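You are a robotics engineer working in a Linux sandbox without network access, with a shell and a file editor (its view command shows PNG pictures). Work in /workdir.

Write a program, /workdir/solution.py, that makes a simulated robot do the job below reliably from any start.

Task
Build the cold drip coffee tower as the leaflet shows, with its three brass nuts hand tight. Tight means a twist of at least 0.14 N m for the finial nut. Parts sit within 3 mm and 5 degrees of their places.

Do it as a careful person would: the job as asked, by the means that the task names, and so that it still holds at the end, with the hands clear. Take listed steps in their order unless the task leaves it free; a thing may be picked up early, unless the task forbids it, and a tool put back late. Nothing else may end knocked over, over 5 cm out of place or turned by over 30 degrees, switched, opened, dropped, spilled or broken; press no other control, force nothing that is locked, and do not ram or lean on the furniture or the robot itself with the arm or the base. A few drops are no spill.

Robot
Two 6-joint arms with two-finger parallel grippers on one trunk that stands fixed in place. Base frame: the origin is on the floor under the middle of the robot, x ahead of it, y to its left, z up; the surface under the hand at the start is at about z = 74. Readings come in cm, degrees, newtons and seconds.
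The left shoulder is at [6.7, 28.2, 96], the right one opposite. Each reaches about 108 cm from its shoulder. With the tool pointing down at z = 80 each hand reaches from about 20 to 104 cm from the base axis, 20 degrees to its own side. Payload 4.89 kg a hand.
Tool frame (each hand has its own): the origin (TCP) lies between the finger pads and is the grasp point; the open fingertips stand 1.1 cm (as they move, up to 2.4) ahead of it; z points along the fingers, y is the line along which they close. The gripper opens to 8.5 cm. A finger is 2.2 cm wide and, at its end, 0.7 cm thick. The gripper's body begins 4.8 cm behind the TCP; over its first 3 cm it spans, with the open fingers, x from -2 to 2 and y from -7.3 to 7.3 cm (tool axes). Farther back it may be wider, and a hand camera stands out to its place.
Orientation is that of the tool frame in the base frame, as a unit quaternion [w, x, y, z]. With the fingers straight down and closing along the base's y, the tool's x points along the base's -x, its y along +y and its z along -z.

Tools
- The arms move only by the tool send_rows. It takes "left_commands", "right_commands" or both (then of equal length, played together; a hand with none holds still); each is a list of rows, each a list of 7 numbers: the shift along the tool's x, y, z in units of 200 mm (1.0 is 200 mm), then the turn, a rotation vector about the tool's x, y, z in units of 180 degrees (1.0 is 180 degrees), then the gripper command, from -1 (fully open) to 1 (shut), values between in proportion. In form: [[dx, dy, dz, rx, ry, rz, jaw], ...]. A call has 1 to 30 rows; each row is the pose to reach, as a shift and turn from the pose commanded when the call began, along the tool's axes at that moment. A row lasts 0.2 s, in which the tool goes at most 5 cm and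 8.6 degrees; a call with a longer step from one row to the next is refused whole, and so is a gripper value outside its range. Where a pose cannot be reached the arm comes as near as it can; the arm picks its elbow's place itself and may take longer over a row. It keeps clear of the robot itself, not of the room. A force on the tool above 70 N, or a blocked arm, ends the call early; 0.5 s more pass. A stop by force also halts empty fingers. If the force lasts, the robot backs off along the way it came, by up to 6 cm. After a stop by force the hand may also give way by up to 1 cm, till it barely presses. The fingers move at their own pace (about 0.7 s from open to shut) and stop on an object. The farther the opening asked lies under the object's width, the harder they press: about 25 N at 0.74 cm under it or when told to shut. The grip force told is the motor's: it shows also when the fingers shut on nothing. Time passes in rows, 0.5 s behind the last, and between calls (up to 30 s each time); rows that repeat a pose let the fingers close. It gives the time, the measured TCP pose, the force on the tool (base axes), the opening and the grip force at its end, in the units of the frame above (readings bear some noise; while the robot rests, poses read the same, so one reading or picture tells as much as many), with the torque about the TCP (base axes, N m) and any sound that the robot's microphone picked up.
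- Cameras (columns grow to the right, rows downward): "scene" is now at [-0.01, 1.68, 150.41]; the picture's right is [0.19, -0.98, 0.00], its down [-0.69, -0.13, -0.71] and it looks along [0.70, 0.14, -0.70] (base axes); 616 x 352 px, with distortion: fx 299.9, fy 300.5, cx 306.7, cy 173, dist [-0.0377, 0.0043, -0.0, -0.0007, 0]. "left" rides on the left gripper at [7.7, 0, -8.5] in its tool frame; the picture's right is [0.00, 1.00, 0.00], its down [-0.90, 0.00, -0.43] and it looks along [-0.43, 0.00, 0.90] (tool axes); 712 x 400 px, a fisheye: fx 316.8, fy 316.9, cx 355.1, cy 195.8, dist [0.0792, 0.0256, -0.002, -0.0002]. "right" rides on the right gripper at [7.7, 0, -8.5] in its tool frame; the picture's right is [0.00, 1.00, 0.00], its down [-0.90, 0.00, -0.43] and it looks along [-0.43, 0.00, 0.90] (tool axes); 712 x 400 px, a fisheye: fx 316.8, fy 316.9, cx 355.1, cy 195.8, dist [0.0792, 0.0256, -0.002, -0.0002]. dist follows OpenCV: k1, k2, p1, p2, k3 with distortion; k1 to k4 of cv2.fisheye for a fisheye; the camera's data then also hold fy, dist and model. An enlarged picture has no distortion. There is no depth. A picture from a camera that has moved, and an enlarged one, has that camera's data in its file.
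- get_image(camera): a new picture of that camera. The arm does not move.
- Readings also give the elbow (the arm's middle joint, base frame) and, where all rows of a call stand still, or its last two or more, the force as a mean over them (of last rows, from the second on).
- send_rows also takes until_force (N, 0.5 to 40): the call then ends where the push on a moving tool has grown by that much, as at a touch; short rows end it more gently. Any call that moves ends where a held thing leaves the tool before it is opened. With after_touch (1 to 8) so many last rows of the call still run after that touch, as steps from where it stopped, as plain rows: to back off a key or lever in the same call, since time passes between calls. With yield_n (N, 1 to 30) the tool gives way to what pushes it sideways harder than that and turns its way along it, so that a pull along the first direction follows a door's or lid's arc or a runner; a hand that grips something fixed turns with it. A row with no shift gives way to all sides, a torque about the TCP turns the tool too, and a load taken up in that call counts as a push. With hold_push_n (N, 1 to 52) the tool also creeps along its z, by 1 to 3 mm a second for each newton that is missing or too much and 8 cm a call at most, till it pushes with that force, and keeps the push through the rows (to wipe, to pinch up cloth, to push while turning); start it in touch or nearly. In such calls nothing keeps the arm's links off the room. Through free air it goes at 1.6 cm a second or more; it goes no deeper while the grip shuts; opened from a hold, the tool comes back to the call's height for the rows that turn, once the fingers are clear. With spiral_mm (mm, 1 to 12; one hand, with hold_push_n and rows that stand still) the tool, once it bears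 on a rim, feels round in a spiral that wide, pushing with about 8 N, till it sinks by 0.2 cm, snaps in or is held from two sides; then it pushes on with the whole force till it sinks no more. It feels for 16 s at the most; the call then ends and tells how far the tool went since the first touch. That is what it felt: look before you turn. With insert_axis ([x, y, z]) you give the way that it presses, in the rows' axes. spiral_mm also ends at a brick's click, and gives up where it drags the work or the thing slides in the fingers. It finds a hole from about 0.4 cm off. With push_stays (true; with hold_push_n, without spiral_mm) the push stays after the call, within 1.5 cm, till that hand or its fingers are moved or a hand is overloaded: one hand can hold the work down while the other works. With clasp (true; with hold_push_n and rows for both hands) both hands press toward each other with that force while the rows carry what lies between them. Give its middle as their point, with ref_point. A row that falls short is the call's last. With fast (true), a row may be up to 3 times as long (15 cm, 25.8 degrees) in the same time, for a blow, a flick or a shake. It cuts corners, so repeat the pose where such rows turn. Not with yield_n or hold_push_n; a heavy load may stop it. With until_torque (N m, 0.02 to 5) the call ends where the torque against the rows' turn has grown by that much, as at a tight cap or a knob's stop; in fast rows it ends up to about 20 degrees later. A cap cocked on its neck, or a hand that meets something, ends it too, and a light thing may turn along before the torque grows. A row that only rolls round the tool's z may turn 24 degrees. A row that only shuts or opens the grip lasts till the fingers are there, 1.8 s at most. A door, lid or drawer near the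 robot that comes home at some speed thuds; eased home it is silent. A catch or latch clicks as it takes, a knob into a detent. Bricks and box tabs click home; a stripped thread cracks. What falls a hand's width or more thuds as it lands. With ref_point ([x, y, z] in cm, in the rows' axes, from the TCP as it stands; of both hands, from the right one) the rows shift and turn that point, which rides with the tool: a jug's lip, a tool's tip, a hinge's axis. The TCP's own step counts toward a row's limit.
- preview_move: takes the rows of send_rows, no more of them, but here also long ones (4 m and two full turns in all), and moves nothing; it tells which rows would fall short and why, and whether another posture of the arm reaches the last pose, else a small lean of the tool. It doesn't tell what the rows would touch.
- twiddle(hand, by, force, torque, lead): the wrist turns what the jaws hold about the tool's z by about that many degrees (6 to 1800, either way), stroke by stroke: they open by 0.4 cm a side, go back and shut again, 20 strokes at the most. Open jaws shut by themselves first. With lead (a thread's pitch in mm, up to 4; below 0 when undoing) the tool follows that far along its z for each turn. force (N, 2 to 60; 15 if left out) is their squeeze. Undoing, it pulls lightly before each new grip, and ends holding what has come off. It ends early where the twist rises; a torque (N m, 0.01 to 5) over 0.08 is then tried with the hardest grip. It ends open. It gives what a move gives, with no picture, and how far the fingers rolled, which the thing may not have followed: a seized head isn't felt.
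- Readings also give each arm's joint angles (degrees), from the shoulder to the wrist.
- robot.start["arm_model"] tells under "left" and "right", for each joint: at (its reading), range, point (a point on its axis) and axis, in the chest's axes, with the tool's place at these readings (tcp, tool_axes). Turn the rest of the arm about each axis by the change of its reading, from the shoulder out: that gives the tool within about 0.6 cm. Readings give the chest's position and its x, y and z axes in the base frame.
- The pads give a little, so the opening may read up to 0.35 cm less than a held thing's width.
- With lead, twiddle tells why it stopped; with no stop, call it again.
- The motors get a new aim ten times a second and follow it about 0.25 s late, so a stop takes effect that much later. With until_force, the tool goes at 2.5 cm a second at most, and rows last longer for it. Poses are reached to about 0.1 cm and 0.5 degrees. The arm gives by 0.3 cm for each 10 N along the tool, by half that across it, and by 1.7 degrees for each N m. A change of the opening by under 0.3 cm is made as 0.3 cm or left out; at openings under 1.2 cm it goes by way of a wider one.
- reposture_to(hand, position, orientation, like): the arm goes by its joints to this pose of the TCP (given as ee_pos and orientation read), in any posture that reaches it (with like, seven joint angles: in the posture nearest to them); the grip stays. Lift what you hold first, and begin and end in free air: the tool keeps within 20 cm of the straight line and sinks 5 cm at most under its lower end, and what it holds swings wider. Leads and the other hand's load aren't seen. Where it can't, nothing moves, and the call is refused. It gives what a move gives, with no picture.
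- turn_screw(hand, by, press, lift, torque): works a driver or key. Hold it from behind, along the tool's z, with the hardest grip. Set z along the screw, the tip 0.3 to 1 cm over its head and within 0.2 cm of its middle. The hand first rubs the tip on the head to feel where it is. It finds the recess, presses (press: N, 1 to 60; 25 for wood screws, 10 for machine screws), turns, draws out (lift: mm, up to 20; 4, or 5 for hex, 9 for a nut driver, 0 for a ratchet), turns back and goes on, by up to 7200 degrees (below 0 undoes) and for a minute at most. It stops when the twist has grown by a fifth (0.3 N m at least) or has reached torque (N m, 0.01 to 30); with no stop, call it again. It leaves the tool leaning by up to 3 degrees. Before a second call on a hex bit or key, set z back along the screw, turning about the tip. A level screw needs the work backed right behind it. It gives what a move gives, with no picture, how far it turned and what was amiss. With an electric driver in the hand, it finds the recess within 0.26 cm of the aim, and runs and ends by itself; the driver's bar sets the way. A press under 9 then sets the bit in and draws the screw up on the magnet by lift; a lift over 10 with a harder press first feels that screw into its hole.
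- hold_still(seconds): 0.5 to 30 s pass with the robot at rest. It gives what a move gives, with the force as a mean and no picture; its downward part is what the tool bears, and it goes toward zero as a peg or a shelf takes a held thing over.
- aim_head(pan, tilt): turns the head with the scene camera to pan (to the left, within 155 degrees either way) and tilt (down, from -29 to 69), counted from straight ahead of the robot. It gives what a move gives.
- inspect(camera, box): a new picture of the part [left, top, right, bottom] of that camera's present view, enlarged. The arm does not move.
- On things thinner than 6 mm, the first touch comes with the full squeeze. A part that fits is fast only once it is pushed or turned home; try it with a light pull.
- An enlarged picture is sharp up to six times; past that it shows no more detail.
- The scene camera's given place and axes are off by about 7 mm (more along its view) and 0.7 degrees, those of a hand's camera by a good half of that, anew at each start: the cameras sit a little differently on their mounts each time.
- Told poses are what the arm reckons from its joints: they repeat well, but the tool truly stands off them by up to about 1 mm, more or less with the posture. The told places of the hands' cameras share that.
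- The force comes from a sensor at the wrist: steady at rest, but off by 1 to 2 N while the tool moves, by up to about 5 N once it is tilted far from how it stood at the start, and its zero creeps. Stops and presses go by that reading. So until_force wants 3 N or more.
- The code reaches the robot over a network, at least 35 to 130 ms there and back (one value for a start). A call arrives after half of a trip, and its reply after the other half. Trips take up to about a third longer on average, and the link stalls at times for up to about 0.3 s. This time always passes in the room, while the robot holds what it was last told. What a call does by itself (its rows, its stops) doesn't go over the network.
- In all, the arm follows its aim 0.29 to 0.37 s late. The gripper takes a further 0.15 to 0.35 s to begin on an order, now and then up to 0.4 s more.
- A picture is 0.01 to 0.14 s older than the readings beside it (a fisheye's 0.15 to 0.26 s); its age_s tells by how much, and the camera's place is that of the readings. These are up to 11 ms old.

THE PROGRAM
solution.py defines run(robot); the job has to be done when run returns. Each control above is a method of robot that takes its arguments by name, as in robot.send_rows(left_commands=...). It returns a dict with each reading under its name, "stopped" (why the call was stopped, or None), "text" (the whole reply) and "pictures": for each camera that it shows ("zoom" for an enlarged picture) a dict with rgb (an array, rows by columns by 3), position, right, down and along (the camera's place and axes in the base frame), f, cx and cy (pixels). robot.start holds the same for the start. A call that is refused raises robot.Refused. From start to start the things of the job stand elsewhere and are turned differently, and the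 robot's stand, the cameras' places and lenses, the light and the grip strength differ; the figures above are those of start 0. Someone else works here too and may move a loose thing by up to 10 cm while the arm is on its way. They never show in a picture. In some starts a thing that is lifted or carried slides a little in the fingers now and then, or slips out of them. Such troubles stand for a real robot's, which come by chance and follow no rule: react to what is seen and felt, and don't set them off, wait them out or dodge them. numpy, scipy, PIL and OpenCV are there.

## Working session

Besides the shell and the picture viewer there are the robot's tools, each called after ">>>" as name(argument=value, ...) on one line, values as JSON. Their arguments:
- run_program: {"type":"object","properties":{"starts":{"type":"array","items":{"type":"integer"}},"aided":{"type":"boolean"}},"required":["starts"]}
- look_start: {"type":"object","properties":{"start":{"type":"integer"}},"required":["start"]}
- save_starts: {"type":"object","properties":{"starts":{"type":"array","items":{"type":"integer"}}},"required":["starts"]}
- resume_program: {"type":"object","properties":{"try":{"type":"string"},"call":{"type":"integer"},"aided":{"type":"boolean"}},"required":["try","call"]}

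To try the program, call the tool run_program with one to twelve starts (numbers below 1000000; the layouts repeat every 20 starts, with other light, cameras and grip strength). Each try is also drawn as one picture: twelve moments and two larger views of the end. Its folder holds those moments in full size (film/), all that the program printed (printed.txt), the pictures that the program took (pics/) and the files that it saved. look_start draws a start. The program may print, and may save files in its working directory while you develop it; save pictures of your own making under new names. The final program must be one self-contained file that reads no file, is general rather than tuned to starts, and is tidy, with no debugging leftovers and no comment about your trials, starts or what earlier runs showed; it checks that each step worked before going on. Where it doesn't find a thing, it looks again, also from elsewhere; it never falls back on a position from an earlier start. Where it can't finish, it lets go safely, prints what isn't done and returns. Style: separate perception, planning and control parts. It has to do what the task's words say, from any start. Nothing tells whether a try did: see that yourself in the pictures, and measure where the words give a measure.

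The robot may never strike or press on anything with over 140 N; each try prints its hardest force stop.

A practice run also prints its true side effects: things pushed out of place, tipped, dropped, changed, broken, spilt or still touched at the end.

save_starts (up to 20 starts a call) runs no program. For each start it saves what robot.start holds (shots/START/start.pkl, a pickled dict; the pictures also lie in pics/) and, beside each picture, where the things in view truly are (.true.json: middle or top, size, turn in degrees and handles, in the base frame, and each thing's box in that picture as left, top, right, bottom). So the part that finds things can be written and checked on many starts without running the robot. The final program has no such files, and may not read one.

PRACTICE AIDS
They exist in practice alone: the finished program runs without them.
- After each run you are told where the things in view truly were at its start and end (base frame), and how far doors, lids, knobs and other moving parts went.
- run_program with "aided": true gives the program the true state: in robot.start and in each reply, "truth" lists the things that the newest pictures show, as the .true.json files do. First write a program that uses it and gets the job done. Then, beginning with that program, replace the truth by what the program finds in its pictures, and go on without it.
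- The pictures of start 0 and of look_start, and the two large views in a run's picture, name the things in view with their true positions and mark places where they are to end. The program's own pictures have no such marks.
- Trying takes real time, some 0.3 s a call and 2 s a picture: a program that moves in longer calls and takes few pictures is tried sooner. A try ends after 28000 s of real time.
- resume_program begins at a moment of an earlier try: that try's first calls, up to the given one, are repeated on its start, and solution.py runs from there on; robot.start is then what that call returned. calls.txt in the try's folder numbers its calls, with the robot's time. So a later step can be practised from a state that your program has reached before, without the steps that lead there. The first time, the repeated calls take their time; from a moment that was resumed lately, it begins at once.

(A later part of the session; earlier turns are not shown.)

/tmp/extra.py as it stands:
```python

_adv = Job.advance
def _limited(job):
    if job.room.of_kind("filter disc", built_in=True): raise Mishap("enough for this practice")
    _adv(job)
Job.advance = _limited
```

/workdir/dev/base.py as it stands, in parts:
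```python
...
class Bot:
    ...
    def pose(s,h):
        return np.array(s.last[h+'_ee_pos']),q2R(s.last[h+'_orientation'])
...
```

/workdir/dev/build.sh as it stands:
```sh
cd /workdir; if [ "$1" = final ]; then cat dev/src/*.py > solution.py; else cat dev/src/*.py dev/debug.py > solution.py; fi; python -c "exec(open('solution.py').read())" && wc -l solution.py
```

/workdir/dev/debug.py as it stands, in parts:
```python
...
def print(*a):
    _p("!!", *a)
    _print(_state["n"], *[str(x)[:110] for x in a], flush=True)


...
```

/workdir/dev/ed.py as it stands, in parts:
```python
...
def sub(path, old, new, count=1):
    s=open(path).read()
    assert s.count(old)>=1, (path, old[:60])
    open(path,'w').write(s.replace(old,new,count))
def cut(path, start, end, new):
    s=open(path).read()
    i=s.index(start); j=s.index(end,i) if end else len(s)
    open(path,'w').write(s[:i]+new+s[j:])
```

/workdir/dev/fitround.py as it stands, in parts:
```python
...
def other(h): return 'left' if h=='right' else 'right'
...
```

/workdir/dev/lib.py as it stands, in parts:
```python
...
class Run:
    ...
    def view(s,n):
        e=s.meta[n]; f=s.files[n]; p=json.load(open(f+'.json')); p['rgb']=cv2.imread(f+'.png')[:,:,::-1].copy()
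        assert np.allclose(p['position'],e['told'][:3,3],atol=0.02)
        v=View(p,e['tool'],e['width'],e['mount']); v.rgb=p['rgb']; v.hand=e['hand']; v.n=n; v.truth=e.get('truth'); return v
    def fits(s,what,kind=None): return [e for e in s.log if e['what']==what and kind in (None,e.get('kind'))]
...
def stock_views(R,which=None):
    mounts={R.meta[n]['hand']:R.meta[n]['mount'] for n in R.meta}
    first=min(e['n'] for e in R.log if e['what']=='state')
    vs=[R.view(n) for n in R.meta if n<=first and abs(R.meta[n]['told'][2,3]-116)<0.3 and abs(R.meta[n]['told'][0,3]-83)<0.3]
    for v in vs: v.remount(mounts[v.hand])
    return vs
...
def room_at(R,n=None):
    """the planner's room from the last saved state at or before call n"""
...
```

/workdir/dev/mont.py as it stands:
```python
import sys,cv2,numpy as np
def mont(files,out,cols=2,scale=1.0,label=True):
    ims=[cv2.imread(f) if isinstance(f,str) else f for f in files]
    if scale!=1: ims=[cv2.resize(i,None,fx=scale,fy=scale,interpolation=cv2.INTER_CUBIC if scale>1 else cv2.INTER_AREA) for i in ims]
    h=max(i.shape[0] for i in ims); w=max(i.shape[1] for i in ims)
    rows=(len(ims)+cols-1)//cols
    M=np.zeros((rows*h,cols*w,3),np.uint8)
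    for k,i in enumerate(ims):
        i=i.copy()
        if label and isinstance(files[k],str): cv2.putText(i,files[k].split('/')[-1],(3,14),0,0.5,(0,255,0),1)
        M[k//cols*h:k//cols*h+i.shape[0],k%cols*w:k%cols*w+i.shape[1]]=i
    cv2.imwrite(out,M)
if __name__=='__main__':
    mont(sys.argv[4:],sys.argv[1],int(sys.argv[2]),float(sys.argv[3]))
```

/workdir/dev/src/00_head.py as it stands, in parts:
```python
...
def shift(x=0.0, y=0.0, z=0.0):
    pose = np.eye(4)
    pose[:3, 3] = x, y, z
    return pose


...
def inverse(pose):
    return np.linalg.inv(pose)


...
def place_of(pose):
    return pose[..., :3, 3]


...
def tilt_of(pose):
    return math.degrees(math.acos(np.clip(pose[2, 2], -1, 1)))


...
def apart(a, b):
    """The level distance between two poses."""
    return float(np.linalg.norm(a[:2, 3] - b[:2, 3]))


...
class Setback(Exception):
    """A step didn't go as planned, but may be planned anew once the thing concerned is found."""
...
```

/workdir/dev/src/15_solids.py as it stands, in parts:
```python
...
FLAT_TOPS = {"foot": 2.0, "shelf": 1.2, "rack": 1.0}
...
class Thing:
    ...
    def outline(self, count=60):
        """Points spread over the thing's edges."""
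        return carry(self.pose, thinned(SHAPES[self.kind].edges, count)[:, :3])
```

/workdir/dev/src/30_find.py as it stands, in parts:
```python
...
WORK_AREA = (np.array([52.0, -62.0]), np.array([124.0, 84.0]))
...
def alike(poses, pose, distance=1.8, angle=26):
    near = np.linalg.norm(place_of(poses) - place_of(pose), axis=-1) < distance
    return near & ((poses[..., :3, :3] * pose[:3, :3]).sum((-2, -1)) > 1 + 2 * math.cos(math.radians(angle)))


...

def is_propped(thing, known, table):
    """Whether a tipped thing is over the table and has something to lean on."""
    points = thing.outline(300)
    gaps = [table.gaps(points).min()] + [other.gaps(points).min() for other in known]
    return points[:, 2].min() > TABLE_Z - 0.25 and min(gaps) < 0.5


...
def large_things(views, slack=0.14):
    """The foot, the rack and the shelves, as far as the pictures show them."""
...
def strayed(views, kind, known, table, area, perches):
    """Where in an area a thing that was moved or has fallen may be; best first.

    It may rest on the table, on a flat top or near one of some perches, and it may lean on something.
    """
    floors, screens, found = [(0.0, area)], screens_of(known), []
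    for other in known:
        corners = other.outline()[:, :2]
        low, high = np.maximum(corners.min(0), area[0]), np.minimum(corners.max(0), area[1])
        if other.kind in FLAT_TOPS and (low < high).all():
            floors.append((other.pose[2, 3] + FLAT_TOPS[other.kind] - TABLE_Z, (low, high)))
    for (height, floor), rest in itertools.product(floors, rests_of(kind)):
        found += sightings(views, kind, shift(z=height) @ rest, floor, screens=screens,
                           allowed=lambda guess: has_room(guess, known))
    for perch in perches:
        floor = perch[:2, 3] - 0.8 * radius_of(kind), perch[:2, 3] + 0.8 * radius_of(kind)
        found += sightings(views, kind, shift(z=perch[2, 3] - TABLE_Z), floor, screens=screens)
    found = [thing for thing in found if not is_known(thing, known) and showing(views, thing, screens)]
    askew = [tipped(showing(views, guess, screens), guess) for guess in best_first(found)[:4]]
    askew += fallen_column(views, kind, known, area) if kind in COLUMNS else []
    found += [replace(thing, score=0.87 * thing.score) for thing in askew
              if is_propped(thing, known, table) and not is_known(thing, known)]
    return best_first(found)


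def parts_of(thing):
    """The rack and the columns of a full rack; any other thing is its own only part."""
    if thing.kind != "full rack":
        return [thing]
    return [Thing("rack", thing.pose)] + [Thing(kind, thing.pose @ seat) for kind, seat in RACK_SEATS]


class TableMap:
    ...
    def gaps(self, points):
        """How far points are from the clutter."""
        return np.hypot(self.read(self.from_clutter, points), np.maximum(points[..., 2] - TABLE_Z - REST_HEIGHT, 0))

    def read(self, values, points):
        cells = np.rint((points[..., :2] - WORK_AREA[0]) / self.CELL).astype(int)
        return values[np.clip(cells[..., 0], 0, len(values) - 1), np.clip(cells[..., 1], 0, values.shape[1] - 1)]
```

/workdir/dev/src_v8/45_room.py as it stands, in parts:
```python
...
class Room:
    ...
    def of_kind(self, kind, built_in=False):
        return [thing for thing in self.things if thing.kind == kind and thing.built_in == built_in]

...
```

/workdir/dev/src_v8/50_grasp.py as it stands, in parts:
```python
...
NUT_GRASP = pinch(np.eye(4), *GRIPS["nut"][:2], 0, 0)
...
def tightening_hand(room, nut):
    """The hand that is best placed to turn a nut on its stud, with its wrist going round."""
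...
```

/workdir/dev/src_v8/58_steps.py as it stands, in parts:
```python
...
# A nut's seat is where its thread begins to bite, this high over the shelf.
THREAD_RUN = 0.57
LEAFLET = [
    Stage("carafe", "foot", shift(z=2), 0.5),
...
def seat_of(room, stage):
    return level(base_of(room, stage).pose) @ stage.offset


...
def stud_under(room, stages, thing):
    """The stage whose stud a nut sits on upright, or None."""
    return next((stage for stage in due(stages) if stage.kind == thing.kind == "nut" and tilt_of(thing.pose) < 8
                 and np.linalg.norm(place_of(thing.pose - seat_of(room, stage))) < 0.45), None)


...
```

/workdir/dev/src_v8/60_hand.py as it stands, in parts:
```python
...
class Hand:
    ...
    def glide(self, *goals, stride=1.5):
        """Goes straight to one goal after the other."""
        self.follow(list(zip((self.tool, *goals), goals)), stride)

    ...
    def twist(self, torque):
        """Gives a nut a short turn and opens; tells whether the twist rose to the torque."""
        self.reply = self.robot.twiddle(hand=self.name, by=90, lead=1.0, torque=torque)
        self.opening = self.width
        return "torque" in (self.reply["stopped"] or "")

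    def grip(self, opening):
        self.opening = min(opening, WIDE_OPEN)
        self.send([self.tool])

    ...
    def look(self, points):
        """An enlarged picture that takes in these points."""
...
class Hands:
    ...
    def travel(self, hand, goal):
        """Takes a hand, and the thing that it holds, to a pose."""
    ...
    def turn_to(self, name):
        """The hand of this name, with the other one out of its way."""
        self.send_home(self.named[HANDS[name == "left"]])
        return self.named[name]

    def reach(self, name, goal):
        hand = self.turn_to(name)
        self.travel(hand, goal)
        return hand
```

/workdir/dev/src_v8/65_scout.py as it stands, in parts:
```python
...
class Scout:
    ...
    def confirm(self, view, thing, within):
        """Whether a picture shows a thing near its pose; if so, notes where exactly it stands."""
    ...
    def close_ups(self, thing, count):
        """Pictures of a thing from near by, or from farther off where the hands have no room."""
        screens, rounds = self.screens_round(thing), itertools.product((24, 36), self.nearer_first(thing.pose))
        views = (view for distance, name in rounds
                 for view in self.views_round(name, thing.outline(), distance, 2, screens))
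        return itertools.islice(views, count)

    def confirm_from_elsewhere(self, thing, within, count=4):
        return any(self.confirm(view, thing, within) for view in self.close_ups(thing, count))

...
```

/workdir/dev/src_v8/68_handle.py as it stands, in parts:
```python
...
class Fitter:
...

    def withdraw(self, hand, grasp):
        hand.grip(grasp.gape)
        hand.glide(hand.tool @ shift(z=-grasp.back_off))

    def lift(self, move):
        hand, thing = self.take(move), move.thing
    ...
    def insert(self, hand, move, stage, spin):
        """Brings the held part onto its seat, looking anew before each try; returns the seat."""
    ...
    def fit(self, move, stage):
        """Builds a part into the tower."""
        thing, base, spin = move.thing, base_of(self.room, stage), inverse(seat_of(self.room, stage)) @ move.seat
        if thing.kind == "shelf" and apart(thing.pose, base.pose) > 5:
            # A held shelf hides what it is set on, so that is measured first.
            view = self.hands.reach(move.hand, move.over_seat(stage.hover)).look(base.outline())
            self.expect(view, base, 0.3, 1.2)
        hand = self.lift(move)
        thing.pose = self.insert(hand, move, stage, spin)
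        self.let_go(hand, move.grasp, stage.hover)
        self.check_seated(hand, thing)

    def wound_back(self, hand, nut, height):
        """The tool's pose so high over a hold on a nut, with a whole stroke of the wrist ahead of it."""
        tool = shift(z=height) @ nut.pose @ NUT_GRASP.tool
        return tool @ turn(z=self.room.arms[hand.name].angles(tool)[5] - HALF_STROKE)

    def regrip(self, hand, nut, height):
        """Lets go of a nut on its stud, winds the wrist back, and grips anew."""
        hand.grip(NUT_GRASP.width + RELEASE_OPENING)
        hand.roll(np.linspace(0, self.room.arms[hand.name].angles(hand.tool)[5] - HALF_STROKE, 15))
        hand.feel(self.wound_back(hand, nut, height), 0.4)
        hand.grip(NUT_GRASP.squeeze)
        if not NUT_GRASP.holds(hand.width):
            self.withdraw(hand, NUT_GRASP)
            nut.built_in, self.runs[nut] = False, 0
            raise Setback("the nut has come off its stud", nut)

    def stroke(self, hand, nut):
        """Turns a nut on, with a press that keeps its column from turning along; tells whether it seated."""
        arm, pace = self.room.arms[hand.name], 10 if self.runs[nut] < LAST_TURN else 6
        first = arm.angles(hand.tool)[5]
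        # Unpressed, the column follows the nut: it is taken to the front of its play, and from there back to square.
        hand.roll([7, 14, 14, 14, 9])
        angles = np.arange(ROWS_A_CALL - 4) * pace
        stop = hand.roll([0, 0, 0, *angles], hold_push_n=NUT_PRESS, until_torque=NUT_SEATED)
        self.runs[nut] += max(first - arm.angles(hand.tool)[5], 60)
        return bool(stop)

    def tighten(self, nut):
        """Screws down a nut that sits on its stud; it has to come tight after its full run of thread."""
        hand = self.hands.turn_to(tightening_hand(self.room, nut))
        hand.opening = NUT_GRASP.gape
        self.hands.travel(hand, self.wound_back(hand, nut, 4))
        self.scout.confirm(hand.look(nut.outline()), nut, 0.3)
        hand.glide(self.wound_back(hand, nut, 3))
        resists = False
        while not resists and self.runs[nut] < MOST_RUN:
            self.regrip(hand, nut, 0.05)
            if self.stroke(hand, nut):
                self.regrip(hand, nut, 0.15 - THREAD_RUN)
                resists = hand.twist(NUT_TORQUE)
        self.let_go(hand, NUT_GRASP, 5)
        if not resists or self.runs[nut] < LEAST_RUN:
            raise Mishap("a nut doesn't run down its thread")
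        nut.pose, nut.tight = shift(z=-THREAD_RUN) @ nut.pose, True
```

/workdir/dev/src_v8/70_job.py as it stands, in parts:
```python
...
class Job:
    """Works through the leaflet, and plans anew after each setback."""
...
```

```bash
cd /workdir; cat > /tmp/e.py <<'E'
exec(open('/workdir/dev/ed.py').read())
sub('68_handle.py','''    def withdraw(self, hand, grasp):
        hand.grip(grasp.gape)
''','''    def withdraw(self, hand, grasp):
        """Backs off from a thing; fingers that have shut on nothing stay so, since it may lie right behind one."""
        if hand.width > grasp.squeeze + 0.15:
            hand.grip(grasp.gape)
''')
sub('68_handle.py','''            nut.built_in, self.runs[nut] = False, 0
            raise Setback("the nut has come off its stud", nut)
''','''            raise Setback("the fingers missed the nut")

    def check_on_stud(self, hand, nut):
        """Makes sure by sight that a nut is on its stud, as far down as it has been turned."""
        sunk = shift(z=-min(THREAD_PITCH * self.runs[nut] / 360, THREAD_RUN))
        nut.pose = sunk @ nut.pose
        seen = self.scout.confirm(hand.look(nut.outline()), nut, 0.3) or self.scout.confirm_from_elsewhere(nut, 1.0, 2)
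        nut.pose, nut.built_in = inverse(sunk) @ nut.pose, seen
        if not seen:
            raise Setback("the nut isn't on its stud", nut)
''')
sub('68_handle.py','''        hand = self.hands.turn_to(tightening_hand(self.room, nut))
        hand.opening = NUT_GRASP.gape
        self.hands.travel(hand, self.wound_back(hand, nut, 4))
        self.scout.confirm(hand.look(nut.outline()), nut, 0.3)
        hand.glide(self.wound_back(hand, nut, 3))
''','''        hand = self.hands.turn_to(tightening_hand(self.room, nut))
        self.come_over(hand, nut)
        self.check_on_stud(hand, nut)
        self.come_over(hand, nut)
''')
sub('68_handle.py','''    def regrip(self''','''    def come_over(self, hand, nut):
        hand.opening = NUT_GRASP.gape
        self.hands.reach(hand.name, self.wound_back(hand, nut, 4))

    def regrip(self''')
sub('68_handle.py','''        thing.pose = self.insert(hand, move, stage, spin)
''','''        thing.pose, self.runs[thing] = self.insert(hand, move, stage, spin), 0
''')
sub('58_steps.py','THREAD_RUN = 0.57\n','THREAD_RUN, THREAD_PITCH = 0.57, 0.1\n')
sub('60_hand.py','lead=1.0','lead=10 * THREAD_PITCH')
sub('58_steps.py','''np.linalg.norm(place_of(thing.pose - seat_of(room, stage))) < 0.45), None)''','''apart(thing.pose, seat_of(room, stage)) < 0.8
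                 and abs(thing.pose - seat_of(room, stage))[2, 3] < 0.8), None)''')
E
python /tmp/e.py; cat dev/src/40_arm.py; sed -n 1,40p dev/mkresume.py;  cat /tmp/rs0.txt /tmp/rs1.txt | sort | tail -n 22 | cut -c1-200
```

```text
# ======================================================================================
# Planning
# ======================================================================================

class Arm:
    """One arm with its elbow up. Its angles are heading, lean, elbow, wrist pitch, swing and roll."""

    UPPER, FORE, OFFSET, WRIST, HAND, RADIUS = 42.5, 39.2, 13.33, 10.0, 24.2, 5.7
    LOW = np.array([-75, -40, 9, -100, -65, -172])
    HIGH = np.array([75, 105, 150, 60, 65, 172])
    STEPS = np.array([1.5, 1.5, 2, 4, 4, 8])

    def __init__(self, start, hand):
        self.inward = -1 if hand == "left" else 1
        shoulder = np.array(start["arm_model"][hand]["point"][0]) @ np.array(start["chest axes"])
        self.base = shift(*(shoulder + start["chest position"]))

    def angles(self, tools):
        """The angles for tool poses; NaN where a pose is out of reach."""
        wrist = place_of(tools) - self.HAND * tools[..., :3, 2] - place_of(self.base)
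        with np.errstate(invalid="ignore"):
            out = np.sqrt(wrist[..., 0] ** 2 + wrist[..., 1] ** 2 - self.OFFSET ** 2)
            heading = np.arctan2(wrist[..., 1], wrist[..., 0]) - np.arctan2(self.inward * self.OFFSET, out)
            local = turns(2, -np.degrees(heading)) @ tools
            pitch = np.arctan2(-local[..., 0, 2], -local[..., 2, 2])
            swing = np.arcsin(np.clip(local[..., 1, 2], -1, 1))
            roll = np.arctan2(-local[..., 1, 0], local[..., 1, 1])
            x, z = out - self.WRIST * np.cos(pitch), wrist[..., 2] + self.WRIST * np.sin(pitch)
            elbow = np.arccos((x * x + z * z - self.UPPER ** 2 - self.FORE ** 2) / (2 * self.UPPER * self.FORE))
            lean = np.arctan2(x, z) - np.arctan2(self.FORE * np.sin(elbow), self.UPPER + self.FORE * np.cos(elbow))
        return np.degrees(np.stack([heading, lean, elbow, pitch, swing, roll], -1))

    def allows(self, angles):
        return ((angles >= self.LOW) & (angles <= self.HIGH)).all(-1)

    def joints(self, angles):
        """The places of the elbow and of the wrist's three joints."""
        heading, lean, elbow, pitch = np.moveaxis(np.radians(angles[..., :4]), -1, 0)
        zero = np.zeros_like(heading)
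        first = self.UPPER * np.stack([np.sin(lean), zero, np.cos(lean)], -1)
        second = first + self.FORE * np.stack([np.sin(lean + elbow), zero, np.cos(lean + elbow)], -1)
        third = second + [0, self.inward * self.OFFSET, 0]
        fourth = third + self.WRIST * np.stack([np.cos(pitch), zero, -np.sin(pitch)], -1)
        return carry(self.base @ turns(2, angles[..., 0]), np.stack([first, second, third, fourth], -2))

    def tools(self, angles):
        poses = (turns(2, angles[..., 0]) @ turns(1, angles[..., 3]) @ turns(0, angles[..., 4])
                 @ turns(2, angles[..., 5]) @ pointing_down())
        poses[..., :3, 3] = self.joints(angles)[..., 3, :] + self.HAND * poses[..., :3, 2]
        return poses

    def reaches(self, tools):
        return self.allows(self.angles(tools))

    def link_points(self, angles):
        """The middles of spheres, all of the links' radius, that fill the forearm and the wrist's housings."""
        elbow, first, second, third = np.moveaxis(self.joints(angles), -2, 0)
        links = ((elbow, first, (0.2, 0.35, 0.5, 0.6, 0.7, 0.8, 0.9)), (first, second, (-0.17, 0.17, 0.55)),
                 (second, third, (-0.22, 0.25, 1)))
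        return np.stack([start + (end - start) * share for start, end, shares in links for share in shares], -2)

    def sweep(self, start, goal):
        """Tool poses, a finger's width apart, along the way on which every joint turns evenly."""
        first, last = self.angles(start), self.angles(goal)
        return self.tools(np.linspace(first, last, int(np.nan_to_num(np.abs(last - first) / self.STEPS).max()) + 2))

    def at_heights(self, tools, heights):
        """Each tool pose at each height, drawn toward the shoulder as far as that takes."""
        poses = np.repeat(tools[:, None], len(heights), 1)
        poses[..., 2, 3] = heights
        far = np.ones(poses.shape[:2], bool)
        for _ in range(60):
            far[far] = ~(self.angles(poses[far])[:, 2] >= self.LOW[2])
            poses[far, :2, 3] += 0.5 * unit((place_of(self.base) - place_of(poses[far]))[:, :2])
        return poses
"""usage: mkresume.py RUN START N [extra.py]: builds solution.py that resumes from the saved state at call N"""
import sys,pickle,base64,subprocess
run,start,n=map(int,sys.argv[1:4])
log=pickle.load(open(f'/workdir/runs/{run:03d}_start{start}/log.pkl','rb'))
e=[e for e in log if e['what']=='state' and e['n']==n]
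if not e: print([e['n'] for e in log if e['what']=='state']); sys.exit()
st=pickle.load(open('/workdir/shots/0/start.pkl','rb'))
keep={k:st[k] for k in ('arm_model','chest axes','chest position')}
keep['pictures']={h:{k:v for k,v in st['pictures'][h].items() if k!='rgb'} for h in ('left','right')}
subprocess.run(['bash','/workdir/dev/build.sh'])
with open('/workdir/solution.py','a') as f:
    f.write('\n_RESUME = %r\n'%base64.b64encode(pickle.dumps((n,keep,e[0]['blob']))))
    for x in sys.argv[4:]: f.write(open(x).read())
033_start37 209 long column 35s [ 73.71 -22.93  75.  ] t90 0.56 | [ 73.69 -25.75  75.  ] t90 0.45 | [ 73.71 -23.89  75.  ] t90 0.44 |
033_start37 232 long column 30s [ 73.61 -23.03  75.  ] t90 0.45 | [ 73.63 -23.85  75.  ] t90 0.35 | [ 73.73 -21.91  75.  ] t90 0.29 |
033_start37 256 lid 35s [ 94.94 -10.36  75.4 ] t0 0.45 | [ 94.82 -10.42  74.7 ] t164 0.38 | [ 94.82 -10.43  74.69] t163 0.37 |
033_start37 293 nut 18s [ 71.95 -38.7   75.3 ] t0 0.36 | [ 72.09 -38.    75.09] t90 0.31 | [ 71.79 -38.26  75.09] t90 0.30 |
033_start37 315 nut 22s [ 72.14 -37.95  75.3 ] t0 0.42 | [ 72.12 -37.77  75.09] t90 0.30 | [ 72.12 -38.25  75.09] t90 0.30 |
034_start41 424 nut 15s [ 72.27 -16.77  75.3 ] t0 0.69 | [ 72.71 -16.77  75.09] t90 0.37 | [ 71.79 -16.77  75.09] t90 0.34 |
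034_start43 92 funnel 8s [71.51 35.51 75.  ] t0 0.40 | [71.35 36.41 75.  ] t180 0.22 | [71.35 35.59 75.  ] t180 0.19 |
034_start44 221 filter disc 17s [ 64.38 -15.7   75.1 ] t0 0.48 | [ 64.04 -16.04  74.86] t141 0.30 | [ 64.46 -15.54  75.13] t139 0.29 |
034_start50 155 foot 54s [93.25  2.15 75.75] t0 0.59 | [93.21  2.15 75.75] t0 0.35 | [93.07  2.29 75.75] t0 0.33 |
034_start57 323 nut 15s [ 75.13  -4.84 102.04] t25~ 0.30 | [ 75.13  -4.84 102.04] t25~ 0.30 | [ 75.13  -4.84 102.03] t26~ 0.30 |
034_start57 345 nut 18s [ 75.14  -4.88 102.03] t25~ 0.30 | [ 75.15  -4.86 102.04] t24~ 0.30 | [ 75.15  -4.86 102.05] t24~ 0.29 |
034_start57 367 nut 15s [ 75.14  -4.86 102.07] t23~ 0.30 | [ 75.14  -4.86 102.07] t24~ 0.29 | [ 75.14  -4.86 102.07] t24~ 0.29 |
034_start57 389 nut 14s [ 75.13  -4.85 102.06] t25~ 0.29 | [ 75.13  -4.85 102.06] t25~ 0.29 | [ 75.13  -4.85 102.05] t26~ 0.29 |
034_start57 411 nut 14s [ 75.15  -4.86 102.09] t24~ 0.29 | [ 75.15  -4.86 102.09] t24~ 0.29 | [ 75.14  -4.87 102.07] t26~ 0.29 |
034_start57 433 nut 15s [ 75.13  -4.87 102.06] t23~ 0.30 | [ 75.13  -4.87 102.06] t23~ 0.30 | [ 75.13  -4.87 102.06] t23~ 0.30 |
034_start57 455 nut 15s [ 75.13  -4.87 102.06] t24~ 0.30 | [ 75.13  -4.86 102.07] t23~ 0.29 | [ 75.13  -4.86 102.07] t23~ 0.29 |
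035_start57 323 nut 16s [ 75.13  -4.84 102.04] t26~ 0.30 | [ 75.12  -4.84 102.04] t26~ 0.30 | [ 75.13  -4.83 102.04] t25~ 0.29 |
037_start47 136 long column 43s [ 83.91 -23.47  82.25] t0 0.26 | [ 83.91 -23.47  82.25] t0 0.26 | [ 83.91 -23.47  82.25] t0 0.26 |
037_start47 338 shelf 20s [93.7  32.98 75.93] t1 0.69 | [93.7  32.98 75.92] t1 0.69 | [93.7  32.98 75.93] t0~ 0.60 |
037_start48 177 long column 51s [ 79.94 -22.95  81.25] t0 0.43 | [ 79.94 -22.95  81.25] t0 0.43 | [ 79.94 -22.95  81.25] t0 0.43 |
037_start48 476 nut 10s [ 84.54 -13.61  75.3 ] t0 0.26 | [ 84.52 -13.77  75.09] t90 0.25 | [ 84.22 -13.49  75.09] t90 0.23 |
037_start52 191 filter holder 28s [71.57 52.28 75.55] t0 0.71 | [71.71 52.28 75.55] t180 0.54 | [71.86 52.63 75.59] t36 0.53 |
```

```bash
cd /workdir; cat > /tmp/e.py <<'E'
exec(open('/workdir/dev/ed.py').read())
cut('68_handle.py','            raise Setback("the fingers missed the nut")','    def stroke(','''            nut.built_in = self.see_on_stud(nut, self.scout.close_ups(nut, 3))
            raise Setback("the fingers missed the nut", None if nut.built_in else nut)

''')
cut('68_handle.py','    def come_over(','    def regrip(','''    def see_on_stud(self, nut, views):
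        """Whether one of some pictures shows a nut on its stud, as far down as it has been turned."""
        sunk = shift(z=-min(THREAD_PITCH * self.runs[nut] / 360, THREAD_RUN))
        nut.pose = sunk @ nut.pose
        seen = any(self.scout.confirm(view, nut, 0.8) for view in views)
        nut.pose = inverse(sunk) @ nut.pose
        return seen

''')
sub('68_handle.py','''        self.come_over(hand, nut)
        self.check_on_stud(hand, nut)
        self.come_over(hand, nut)
''','''        hand.opening = NUT_GRASP.gape
        self.hands.travel(hand, self.wound_back(hand, nut, 4))
        self.see_on_stud(nut, [hand.look(nut.outline())])
        hand.glide(self.wound_back(hand, nut, 3))
''')
E
python /tmp/e.py; sed -n '/def wound_back/,$p' dev/src/68_handle.py; sleep 200; cat /tmp/rs0.txt /tmp/rs1.txt | sort | tail -n 22 | cut -c1-200
```

```text
    def wound_back(self, hand, nut, height):
        """The tool's pose so high over a hold on a nut, with a whole stroke of the wrist ahead of it."""
        tool = shift(z=height) @ nut.pose @ NUT_GRASP.tool
        return tool @ turn(z=self.room.arms[hand.name].angles(tool)[5] - HALF_STROKE)

    def see_on_stud(self, nut, views):
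        """Whether one of some pictures shows a nut on its stud, as far down as it has been turned."""
        sunk = shift(z=-min(THREAD_PITCH * self.runs[nut] / 360, THREAD_RUN))
        nut.pose = sunk @ nut.pose
        seen = any(self.scout.confirm(view, nut, 0.8) for view in views)
        nut.pose = inverse(sunk) @ nut.pose
        return seen

    def regrip(self, hand, nut, height):
        """Lets go of a nut on its stud, winds the wrist back, and grips anew."""
        hand.grip(NUT_GRASP.width + RELEASE_OPENING)
        hand.roll(np.linspace(0, self.room.arms[hand.name].angles(hand.tool)[5] - HALF_STROKE, 15))
        hand.feel(self.wound_back(hand, nut, height), 0.4)
        hand.grip(NUT_GRASP.squeeze)
        if not NUT_GRASP.holds(hand.width):
            self.withdraw(hand, NUT_GRASP)
            nut.built_in = self.see_on_stud(nut, self.scout.close_ups(nut, 3))
            raise Setback("the fingers missed the nut", None if nut.built_in else nut)

    def stroke(self, hand, nut):
        """Turns a nut on, with a press that keeps its column from turning along; tells whether it seated."""
        arm, pace = self.room.arms[hand.name], 10 if self.runs[nut] < LAST_TURN else 6
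        first = arm.angles(hand.tool)[5]
        # Unpressed, the column follows the nut: it is taken to the front of its play, and from there back to square.
        hand.roll([7, 14, 14, 14, 9])
        angles = np.arange(ROWS_A_CALL - 4) * pace
        stop = hand.roll([0, 0, 0, *angles], hold_push_n=NUT_PRESS, until_torque=NUT_SEATED)
        self.runs[nut] += max(first - arm.angles(hand.tool)[5], 60)
        return bool(stop)

    def tighten(self, nut):
        """Screws down a nut that sits on its stud; it has to come tight after its full run of thread."""
        hand = self.hands.turn_to(tightening_hand(self.room, nut))
        hand.opening = NUT_GRASP.gape
        self.hands.travel(hand, self.wound_back(hand, nut, 4))
        self.see_on_stud(nut, [hand.look(nut.outline())])
        hand.glide(self.wound_back(hand, nut, 3))
        resists = False
        while not resists and self.runs[nut] < MOST_RUN:
            self.regrip(hand, nut, 0.05)
            if self.stroke(hand, nut):
                self.regrip(hand, nut, 0.15 - THREAD_RUN)
                resists = hand.twist(NUT_TORQUE)
        self.let_go(hand, NUT_GRASP, 5)
        if not resists or self.runs[nut] < LEAST_RUN:
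            raise Mishap("a nut doesn't run down its thread")
        nut.pose, nut.tight = shift(z=-THREAD_RUN) @ nut.pose, True
035_start57 323 nut 16s [ 75.13  -4.84 102.04] t26~ 0.30 | [ 75.12  -4.84 102.04] t26~ 0.30 | [ 75.13  -4.83 102.04] t25~ 0.29 |
037_start47 136 long column 43s [ 83.91 -23.47  82.25] t0 0.26 | [ 83.91 -23.47  82.25] t0 0.26 | [ 83.91 -23.47  82.25] t0 0.26 |
037_start47 338 shelf 20s [93.7  32.98 75.93] t1 0.69 | [93.7  32.98 75.92] t1 0.69 | [93.7  32.98 75.93] t0~ 0.60 |
037_start47 460 nut 17s [76.51 -5.81 75.3 ] t0 0.64 | [76.63 -5.73 75.09] t90 0.37 | [76.49 -6.17 75.09] t90 0.34 |
037_start48 177 long column 51s [ 79.94 -22.95  81.25] t0 0.43 | [ 79.94 -22.95  81.25] t0 0.43 | [ 79.94 -22.95  81.25] t0 0.43 |
037_start48 454 nut 20s [ 75.52 -23.92  75.3 ] t0 0.36 | [ 75.76 -23.9   75.09] t90 0.30 | [ 75.78 -24.22  75.09] t90 0.30 |
037_start48 476 nut 10s [ 84.54 -13.61  75.3 ] t0 0.26 | [ 84.52 -13.77  75.09] t90 0.25 | [ 84.22 -13.49  75.09] t90 0.23 |
037_start49 519 nut 16s [ 62.38 -12.76  75.3 ] t0 0.60 | [ 62.38 -12.32  75.09] t90 0.29 | [ 62.38 -13.24  75.09] t90 0.29 |
037_start52 191 filter holder 28s [71.57 52.28 75.55] t0 0.71 | [71.71 52.28 75.55] t180 0.54 | [71.86 52.63 75.59] t36 0.53 |
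037_start52 211 filter holder 31s [85.76 29.91 75.55] t180 0.70 | [85.73 29.93 75.5 ] t179~ 0.61 | [85.74 29.77 75.55] t0 0.35 |
037_start52 211 filter holder 83s [85.76 29.91 75.55] t180 0.54 | [85.74 29.93 75.54] t180~ 0.47 | [85.6  29.77 75.55] t0 0.23 |
037_start52 259 filter holder 18s [85.76 30.   75.55] t180 0.53 | [85.74 29.86 74.83] t33 0.52 | [85.55 30.3  74.53] t46 0.50 |
037_start52 259 filter holder 31s [85.76 30.   75.55] t180 0.53 | [85.74 29.86 74.83] t33 0.52 | [85.55 30.3  74.53] t46 0.50 |
037_start52 306 filter holder 73s [85.74 29.94 75.55] t180 0.77 | [85.71 29.85 75.53] t177~ 0.67 | [85.74 29.92 75.55] t0 0.38 |
037_start52 353 filter holder 48s [85.74 29.94 75.55] t180 0.74 | [85.72 29.93 75.72] t177~ 0.65 | [85.74 29.96 75.55] t0 0.40 |
037_start54 110 carafe 4s [77.81 54.22 78.  ] t0 0.42 |
037_start54 353 shelf 11s [73.2  16.87 89.78] t1 0.17 |
037_start54 353 shelf 15s
037_start54 377 shelf 14s [74.12 14.92 89.16] t4 0.17 |
037_start70 142 foot 55s [89.06  5.56 75.75] t0 0.66 | [88.92  5.56 75.75] t0 0.36 | [89.02  5.56 75.75] t0 0.36 |
037_start70 54 nut 25s [86.24 11.78 75.3 ] t0 0.69 | [86.54 11.8  75.09] t90 0.36 | [85.78 11.64 75.09] t90 0.33 |
038_start56 231 spreader 17s [76.48 -9.89 74.85] t0 0.23 | [76.5  -9.99 74.85] t180 0.20 | [ 75.66 -10.03  74.85] t180 0.15 |
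```

```bash
cd /workdir; pkill -f restray; export OMP_NUM_THREADS=1 OPENBLAS_NUM_THREADS=1; cat > dev/restock.py <<'E'
"""replays the stock-taking of recorded runs with the present code: restock.py PART"""
exec(open('/workdir/dev/lib.py').read())
cv2.setNumThreads(1)
for d in sorted(glob.glob('/workdir/runs/04[02]*')+glob.glob('/workdir/runs/03[47]*'))[int(sys.argv[1])::2]:
    name=d.split('/')[-1]
    try:
        R=Run(int(name[:3]),int(name.split('start')[1])); room,st=room_at(R,R.fits('state')[0]['n']); vs=stock_views(R)
    except Exception: continue
    t0=time.time(); things=large_things(vs); L=[(t.kind[:5],round(float(t.score),2)) for t in things]
    parts=[p for t in things for p in parts_of(t)]
    bad=[(p.kind,place_of(p.pose)) for p in parts if not any(o.kind==p.kind and alike(o.pose[None],p.pose,0.3,3)[0] for o in room.things)]
    print(name,len(vs),len(things),L,'DIFF' if bad else 'same',bad[:2],f'{time.time()-t0:.0f}s',flush=True)
E
(timeout 560 python dev/restock.py 0 > /tmp/s0.txt 2>&1 &); cat > /tmp/rs.py <<'E'
exec(open('/workdir/dev/lib.py').read())
np.set_printoptions(precision=2); cv2.setNumThreads(1)
for run,st,k in ((42,67,(0,1,2,7)),(42,69,(1,2)),(40,66,(0,1))):
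    R=Run(run,st); es=R.fits('strayed')
    for e in [es[i] for i in k if i<len(es)]:
        room,_=room_at(R,e['ns'][0]); known=[Thing(k,p,1,b) for k,p,b,me in e['things']]; t0=time.time()
        r=strayed([R.view(n) for n in e['ns']],e['kind'],known,room.table,e.get('area',WORK_AREA),e.get('perches',[]))
        print(run,st,e['ns'],e['kind'],f'{time.time()-t0:.0f}s',*[f"{t.middle} t{tilt_of(t.pose):.0f}{'~'*t.leans} {t.score:.2f} |" for t in r[:4]],flush=True)
E
python /tmp/rs.py; timeout 300 python dev/restock.py 1; cat /tmp/s0.txt
```

```text
42 67 [94, 98, 101] foot 12s [80.85 11.93 75.75] t0 0.62 | [80.89 11.93 75.75] t0 0.37 | [81.17 11.79 75.75] t0 0.37 | [81.17 12.07 75.75] t0 0.35 |
42 67 [312, 316, 319] studded column 17s [ 72.64 -18.84  75.  ] t90 0.36 | [ 72.64 -18.85  75.51] t97~ 0.29 | [ 72.23 -19.17  75.21] t93~ 0.29 | [ 74.47 -20.55  76.  ] t90 0.27 |
42 67 [329, 333, 337] studded column 16s [ 72.51 -18.75  75.  ] t90 0.35 | [ 72.55 -18.79  75.38] t97~ 0.34 | [ 72.54 -18.8   75.37] t97~ 0.33 | [ 72.63 -18.71  75.51] t97~ 0.32 |
42 67 [424, 428, 432] studded column 15s [ 72.48 -18.87  75.  ] t90 0.36 | [ 72.57 -18.79  75.37] t97~ 0.34 | [ 72.63 -18.73  75.45] t97~ 0.33 | [ 72.63 -18.72  75.45] t97~ 0.32 |
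42 69 [390, 394, 397] studded column 20s [79.84 -9.48 77.4 ] t81~ 0.42 | [79.83 -9.48 77.39] t81~ 0.41 | [79.84 -9.48 77.41] t81~ 0.41 | [ 79.67 -11.84  77.  ] t99~ 0.34 |
42 69 [390, 394, 397, 409, 413, 416] studded column 36s [80.75 13.35 89.39] t130~ 0.44 | [79.73 -9.46 77.44] t81~ 0.39 | [79.73 -9.46 77.45] t81~ 0.39 | [79.73 -9.46 77.45] t81~ 0.39 |
40 66 [126, 130, 133] funnel 4s [84.58 39.35 75.  ] t0 0.54 | [84.56 39.39 75.  ] t180 0.24 | [84.64 39.27 75.  ] t180 0.24 | [84.4  38.37 75.  ] t0 0.14 |
40 66 [309, 313, 316] studded column 21s [71.99  2.81 96.39] t8~ 0.43 | [72.53  2.27 97.19] t0~ 0.41 | [72.53  2.27 95.2 ] t0 0.40 | [72.39  2.41 95.2 ] t0 0.39 |
034_start42 6 4 [('foot', 0.61), ('full ', 0.37), ('shelf', 0.88), ('shelf', 0.64)] same [] 6s
034_start44 6 4 [('foot', 0.61), ('full ', 0.4), ('shelf', 0.77), ('shelf', 0.57)] same [] 7s
034_start51 6 4 [('foot', 0.67), ('full ', 0.42), ('shelf', 0.83), ('shelf', 0.73)] same [] 6s
034_start57 6 4 [('foot', 0.62), ('full ', 0.37), ('shelf', 0.79), ('shelf', 0.67)] same [] 6s
037_start46 6 4 [('foot', 0.6), ('full ', 0.38), ('shelf', 0.77), ('shelf', 0.75)] same [] 6s
037_start48 6 4 [('foot', 0.63), ('full ', 0.38), ('shelf', 0.76), ('shelf', 0.6)] same [] 7s
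037_start52 6 4 [('foot', 0.65), ('full ', 0.37), ('shelf', 0.75), ('shelf', 0.73)] same [] 7s
037_start70 6 4 [('foot', 0.71), ('full ', 0.35), ('shelf', 0.7), ('shelf', 0.66)] same [] 6s
040_start58 6 4 [('foot', 0.59), ('full ', 0.48), ('shelf', 0.62), ('shelf', 0.57)] same [] 7s
040_start60 6 4 [('foot', 0.67), ('full ', 0.42), ('shelf', 0.7), ('shelf', 0.68)] same [] 7s
040_start63 6 4 [('foot', 0.63), ('full ', 0.53), ('shelf', 0.71), ('shelf', 0.53)] same [] 6s
040_start66 6 4 [('foot', 0.58), ('full ', 0.39), ('shelf', 0.76), ('shelf', 0.71)] same [] 7s
042_start68 6 4 [('foot', 0.61), ('full ', 0.37), ('shelf', 0.77), ('shelf', 0.6)] same [] 6s
042_start71 6 4 [('foot', 0.66), ('full ', 0.39), ('shelf', 0.81), ('shelf', 0.69)] same [] 6s
042_start73 6 4 [('foot', 0.68), ('full ', 0.44), ('shelf', 0.83), ('shelf', 0.59)] same [] 6s
042_start75 6 4 [('foot', 0.65), ('full ', 0.4), ('shelf', 0.82), ('shelf', 0.63)] same [] 6s
034_start41 6 4 [('foot', 0.61), ('full ', 0.41), ('shelf', 0.8), ('shelf', 0.63)] same [] 6s
034_start43 6 4 [('foot', 0.68), ('full ', 0.52), ('shelf', 0.7), ('shelf', 0.62)] same [] 7s
034_start50 6 4 [('foot', 0.72), ('full ', 0.31), ('shelf', 0.7), ('shelf', 0.69)] same [] 7s
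034_start53 6 4 [('foot', 0.68), ('full ', 0.44), ('shelf', 0.85), ('shelf', 0.65)] same [] 7s
037_start45 5 4 [('foot', 0.61), ('full ', 0.49), ('shelf', 0.79), ('shelf', 0.64)] same [] 5s
037_start47 6 4 [('foot', 0.66), ('full ', 0.43), ('shelf', 0.84), ('shelf', 0.64)] same [] 7s
037_start49 6 4 [('foot', 0.64), ('full ', 0.39), ('shelf', 0.75), ('shelf', 0.73)] same [] 8s
037_start54 6 4 [('foot', 0.62), ('full ', 0.43), ('shelf', 0.76), ('shelf', 0.74)] same [] 8s
040_start55 6 4 [('foot', 0.63), ('full ', 0.4), ('shelf', 0.83), ('shelf', 0.66)] same [] 6s
040_start59 6 4 [('foot', 0.57), ('full ', 0.45), ('shelf', 0.77), ('shelf', 0.71)] same [] 8s
040_start61 6 4 [('foot', 0.61), ('full ', 0.39), ('shelf', 0.8), ('shelf', 0.64)] same [] 7s
040_start64 6 4 [('foot', 0.63), ('full ', 0.46), ('shelf', 0.82), ('shelf', 0.61)] same [] 7s
042_start67 6 4 [('foot', 0.64), ('full ', 0.46), ('shelf', 0.87), ('shelf', 0.65)] same [] 7s
042_start69 6 4 [('foot', 0.66), ('full ', 0.4), ('shelf', 0.73), ('shelf', 0.68)] same [] 7s
042_start72 6 4 [('foot', 0.66), ('full ', 0.43), ('shelf', 0.77), ('shelf', 0.76)] same [] 7s
042_start74 6 4 [('foot', 0.65), ('full ', 0.43), ('shelf', 0.83), ('shelf', 0.72)] same [] 7s
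```

```bash
cd /workdir; cat > /tmp/e.py <<'E'
exec(open('/workdir/dev/ed.py').read())
sub('30_find.py','''def is_propped(''','''def is_pierced(thing, known):
    """Whether the edge of a flat top runs through a thing."""
    return any(thing.gaps(other.outline(300)).min() < -0.7 for other in known if other.kind in FLAT_TOPS)


def is_propped(''')
sub('30_find.py','''    for perch in perches:
        floor =''','''    found = [replace(thing, score=0.7 * thing.score) if is_pierced(thing, known) else thing for thing in found]
    for perch in perches:
        floor =''')
E
python /tmp/e.py; sed -i 's/((42,67,(0,1,2,7)),(42,69,(1,2)),(40,66,(0,1)))/((42,67,(1,2,7)),(24,24,(0,)))/' /tmp/rs.py; python /tmp/rs.py; python dev/mkresume.py 42 69 -1; python dev/mkresume.py 42 75 -1; python dev/mkresume.py 42 69 387
```

```text
42 67 [312, 316, 319] studded column 15s [ 72.68 -18.74  75.56] t97~ 0.35 | [ 72.64 -18.85  75.51] t97~ 0.29 | [ 72.23 -19.17  75.21] t93~ 0.29 | [ 74.47 -20.55  76.  ] t90 0.27 |
42 67 [329, 333, 337] studded column 14s [ 72.55 -18.79  75.38] t97~ 0.34 | [ 72.54 -18.8   75.37] t97~ 0.33 | [ 72.63 -18.71  75.51] t97~ 0.32 | [ 72.51 -18.75  75.  ] t90 0.25 |
42 67 [424, 428, 432] studded column 14s [ 72.57 -18.79  75.37] t97~ 0.34 | [ 72.63 -18.73  75.45] t97~ 0.33 | [ 72.63 -18.72  75.45] t97~ 0.32 | [ 72.54 -18.83  75.32] t97~ 0.32 |
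24 24 [146, 150, 153] long column 17s [83.18  3.87 75.  ] t90 0.35 | [82.28  1.31 75.  ] t90 0.31 | [82.36  1.29 75.03] t89~ 0.29 | [82.36  1.29 75.03] t90~ 0.29 |
[46, 64, 80, 89, 98, 109, 118, 118, 135, 151, 168, 184, 199, 218, 234, 250, 265, 272, 286, 303, 320, 380, 387, 571, 587, 589]
[46, 64, 79, 90, 99, 108, 117, 126, 126, 141, 157, 174, 190, 205, 226, 242, 258, 274, 291, 307, 323, 339, 368, 384, 400, 413, 422, 422, 422, 422, 422, 422, 422]
2700 solution.py
```

>>> resume_program(try="042_start69", call=387)

```text
start 69: the program ran to its end; ended at 2073 s after 395 calls; force stops 0; side effects: none; picture: runs/044_start69/film.png
truly, at the start (base frame, cm): tower foot middle [86.7, 18.9, 75.7], turned -88.0 degrees; long column middle [83.7, -13.6, 82.2], turned -82.0 degrees; studded column middle [77.7, -14.4, 81.2], turned -82.0 degrees; long column middle [84.3, -18.8, 82.2], turned -82.0 degrees; studded column middle [78.4, -19.6, 81.2], turned -82.0 degrees; long column middle [85.0, -23.9, 82.2], turned -82.0 degrees; studded column middle [79.1, -24.7, 81.2], turned -82.0 degrees; tower shelf middle [69.3, 38.4, 76.0], turned 170.0 degrees; tower shelf middle [87.9, 38.9, 76.0], turned -90.0 degrees; carafe middle [85.3, 56.9, 78.0], turned -32.0 degrees; carafe funnel middle [95.4, 51.8, 75.0], turned -76.0 degrees; filter holder middle [70.0, 57.3, 75.5], turned -178.0 degrees; filter disc middle [68.8, 7.0, 75.1], turned 171.0 degrees; amber grounds barrel middle [94.7, -5.8, 76.9], turned 56.0 degrees; drip spreader middle [65.2, -25.3, 74.8], turned -1.0 degrees; drip valve middle [81.1, -3.3, 75.7], turned 180.0 degrees
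truly, at the end (base frame, cm): tower foot middle [73.6, 10.4, 75.7], turned -104.0 degrees; long column middle [71.0, 16.6, 83.2], turned -104.0 degrees; studded column middle [71.0, 16.6, 95.2], turned -104.0 degrees; long column middle [78.8, 9.1, 83.2], turned -103.0 degrees; studded column middle [78.7, 9.1, 95.2], turned -11.0 degrees; long column middle [68.4, 6.2, 83.2], turned 76.0 degrees; studded column middle [68.4, 6.2, 95.2], turned 77.0 degrees; tower shelf middle [74.2, 10.2, 99.6], turned -104.0 degrees; tower shelf middle [74.2, 10.3, 88.4], turned -104.0 degrees; carafe middle [72.7, 10.7, 80.0], turned -66.0 degrees; carafe funnel middle [72.7, 10.6, 84.1], turned -130.0 degrees; filter holder middle [72.7, 10.6, 89.0], turned 134.0 degrees; filter disc middle [72.7, 10.6, 90.5], turned 168.0 degrees; amber grounds barrel middle [72.7, 10.6, 92.7], turned 71.0 degrees; drip spreader middle [72.7, 10.6, 95.7], turned 21.0 degrees; drip valve middle [72.8, 10.6, 100.5], turned 176.0 degrees
782 The tower stands, with its three nuts tight.
```

```bash
cd /workdir; grep -v "peck\|feel#\|stroke" runs/044_start69/debug.txt | head -36 | cut -c1-220; python dev/mkresume.py 42 75 400
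```

```text
   search studded column from [83.15 -6.   81.56]
   strayed studded column [390, 394, 397] cpu=16 ['at [79.83 -9.49 77.42] tilt 81~ score 0.42', 'at [79.83 -9.49 77.42] tilt 81~ score 0.41', 'at [79.83 -9.49 77.42] tilt 81~ score 0.41']
   see#400 studded column at [ 79.36 -15.6   76.42] moved [-0.03 -0.01 -0.  ] rot [-0.13  1.55  0.24] score 0.84
[400 t=1045 cpu=17] PARK studded column right pitch 65 from [ 79.36 -15.6   76.42] to [ 68.8 -17.4  75. ]
   see#402 studded column at [ 79.3  -15.6   76.46] moved [-0.06  0.    0.04] rot [ 0.03  0.16 -0.05] score 0.91
   grip 0.90 -> 2.03 27N F [-0.3  1.1  0.5]
   carry#408 t=1068.8 [ 78. -12.  86.] [ 69. -21.  86.]
   held#409 studded column slip [-0.09  0.   -0.   -0.03 -0.14  0.24] score 1.00
   proud 0.04 side [ 0.04 -0.01]
   see#416 studded column at [ 68.83 -17.38  75.  ] moved [0.03 0.02 0.  ] rot [ 0.   -0.    0.48] score 0.98
[416 t=1081 cpu=18] PARK studded column right pitch -45 from [ 68.83 -17.38  75.  ] to [ 68.8 -18.8  74. ]
   see#419 studded column at [ 68.81 -17.37  75.  ] moved [-0.02  0.01  0.  ] rot [ 0.   -0.   -0.06] score 0.86
   grip 0.90 -> 1.99 28N F [-1.1 -0.1 -0.1]
   carry#425 t=1109.9 [ 69. -25.  85.] [ 70. -19.  85.] [ 70. -19.  89.]
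   held#426 studded column slip [ 0.04 -0.03 -0.01 -0.01  0.03 -0.06] score 0.85
   proud -0.05 side [0.03 0.  ]
   see#433 studded column at [ 68.81 -18.82  74.  ] moved [ 0.01 -0.02 -0.  ] rot [ 0.   -0.    0.02] score 0.89
[433 t=1123 cpu=18] FIT studded column left pitch 0 from [ 68.81 -18.82  74.  ] to [78.89  9.02 89.  ]
   see#437 studded column at [ 68.78 -18.8   74.  ] moved [-0.03  0.02  0.  ] rot [-0.   0.  -0.4] score 0.88
   grip 0.90 -> 1.99 28N F [1.  1.  1.4]
   carry#442 t=1155.6 [ 69. -19.  89.] [77. -3. 89.] [ 77.  -3. 105.] [ 79.   9. 105.]
   held#443 studded column slip [-0.03  0.03 -0.01 -0.11  0.37  0.04] score 0.76
   see#443 shelf* at [72.71 10.64 87.8 ] moved [-0.13  0.05 -0.  ] rot [0.   0.   0.08] score 0.99
   proud 0.01 side [-0.02 -0.01]
   see#450 studded column* at [78.76  9.1  89.  ] moved [0.01 0.02 0.  ] rot [ 0.    0.   -0.25] score 0.90
[450 t=1170 cpu=19] FIT shelf left pitch 0 from [69.64 39.94 75.28] to [72.71 10.64 99.  ]
   see#452 shelf* at [72.74 10.64 87.8 ] moved [0.04 0.01 0.  ] rot [ 0.   -0.    0.01] score 0.96
   see#454 shelf at [69.66 39.92 75.42] moved [ 0.02 -0.01  0.13] rot [-0.26  0.17 -0.04] score 0.95
   grip 5.20 -> 6.19 27N F [0.4 0.5 1.4]
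   carry#460 t=1202.6 [69. 35. 83.] [76. 27. 83.] [ 76.  27. 107.] [ 77.   9. 107.]
   held#461 shelf slip [-0.05  0.06  0.01  0.    0.14  0.26] score 0.80
   proud 0.05 side [ 0.   -0.03]
   see#468 shelf at [72.72 10.64 99.04] moved [-0.02 -0.    0.04] rot [-0.17 -0.05  0.07] score 0.84
[468 t=1218 cpu=21] FIT nut left pitch 15 from [98.8  25.74 74.  ] to [ 71.03  16.66 100.77]
   see#470 nut at [98.86 25.79 74.  ] moved [0.06 0.05 0.  ] rot [ 0. -0. -0.] score 0.98
   grip 1.10 -> 2.20 28N F [0.7 1.8 1. ]
2700 solution.py
```

```bash
cd /workdir; cat > /tmp/extra.py <<'E'

_adv = Job.advance
def _first(job):
    Job.advance = _adv
    nut = job.room.of_kind("nut", built_in=True)[0]
    job.fitter.runs[nut] = 259
    hand = job.hands.named["left"]
    hand.opening = 1.1
    g = hand.grip
    def once(o):
        del hand.grip
    hand.grip = once
    job.fitter.regrip(hand, nut, 0.05)
Job.advance = _first
E
python dev/mkresume.py 42 75 384 /tmp/extra.py
```

```text
2700 solution.py
```

>>> resume_program(try="042_start75", call=398)

```text
start 75: the program ran to its end; ended at 2007 s after 362 calls; force stops 0; side effects: none; picture: runs/045_start75/film.png
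truly, at the start (base frame, cm): tower foot middle [86.7, 20.0, 75.7], turned -90.0 degrees; long column middle [90.0, -14.8, 82.2], turned -88.0 degrees; studded column middle [84.0, -14.9, 81.2], turned -88.0 degrees; long column middle [90.2, -19.9, 82.2], turned -88.0 degrees; studded column middle [84.2, -20.1, 81.2], turned -88.0 degrees; long column middle [90.3, -25.1, 82.2], turned -88.0 degrees; studded column middle [84.3, -25.3, 81.2], turned -88.0 degrees; tower shelf middle [73.8, 39.4, 76.0], turned 81.0 degrees; tower shelf middle [97.5, 37.0, 76.0], turned -89.0 degrees; carafe middle [92.3, 52.1, 78.0], turned -89.0 degrees; carafe funnel middle [89.2, 61.9, 75.0], turned 163.0 degrees; filter holder middle [70.7, 60.5, 75.5], turned -36.0 degrees; filter disc middle [73.4, -29.5, 75.1], turned -134.0 degrees; amber grounds barrel middle [103.6, -18.0, 76.9], turned -123.0 degrees; drip spreader middle [71.9, -15.7, 74.8], turned 114.0 degrees; drip valve middle [68.6, 8.2, 75.7], turned -143.0 degrees
truly, at the end (base frame, cm): tower foot middle [75.0, 8.9, 75.7], turned -94.0 degrees; long column middle [80.3, 8.5, 83.2], turned -95.0 degrees; studded column middle [70.5, 3.8, 95.2], turned -96.0 degrees; long column middle [71.3, 14.6, 83.2], turned -95.0 degrees; studded column middle [71.3, 14.6, 95.2], turned -95.0 degrees; long column middle [70.5, 3.8, 83.2], turned -96.0 degrees; studded column middle [80.3, 8.4, 95.2], turned -95.0 degrees; tower shelf middle [75.6, 8.9, 88.4], turned -94.0 degrees; tower shelf middle [75.6, 8.8, 99.6], turned -95.0 degrees; carafe middle [74.0, 9.0, 80.0], turned -123.0 degrees; carafe funnel middle [74.1, 9.0, 84.1], turned 129.0 degrees; filter holder middle [74.1, 9.0, 89.0], turned -71.0 degrees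; amber grounds barrel middle [74.0, 9.1, 92.7], turned -114.0 degrees; drip spreader middle [74.0, 9.1, 95.7], turned 129.0 degrees; drip valve middle [74.1, 8.9, 100.5], turned -87.0 degrees; water flask middle [74.1, 9.0, 105.1], turned 75.0 degrees
391 Setback: the fingers missed the nut
414 Setback: the fingers missed the nut
431 Setback: the fingers missed the nut
454 Setback: the fingers missed the nut
471 Setback: the fingers missed the nut
746 The tower stands, with its three nuts tight.
```

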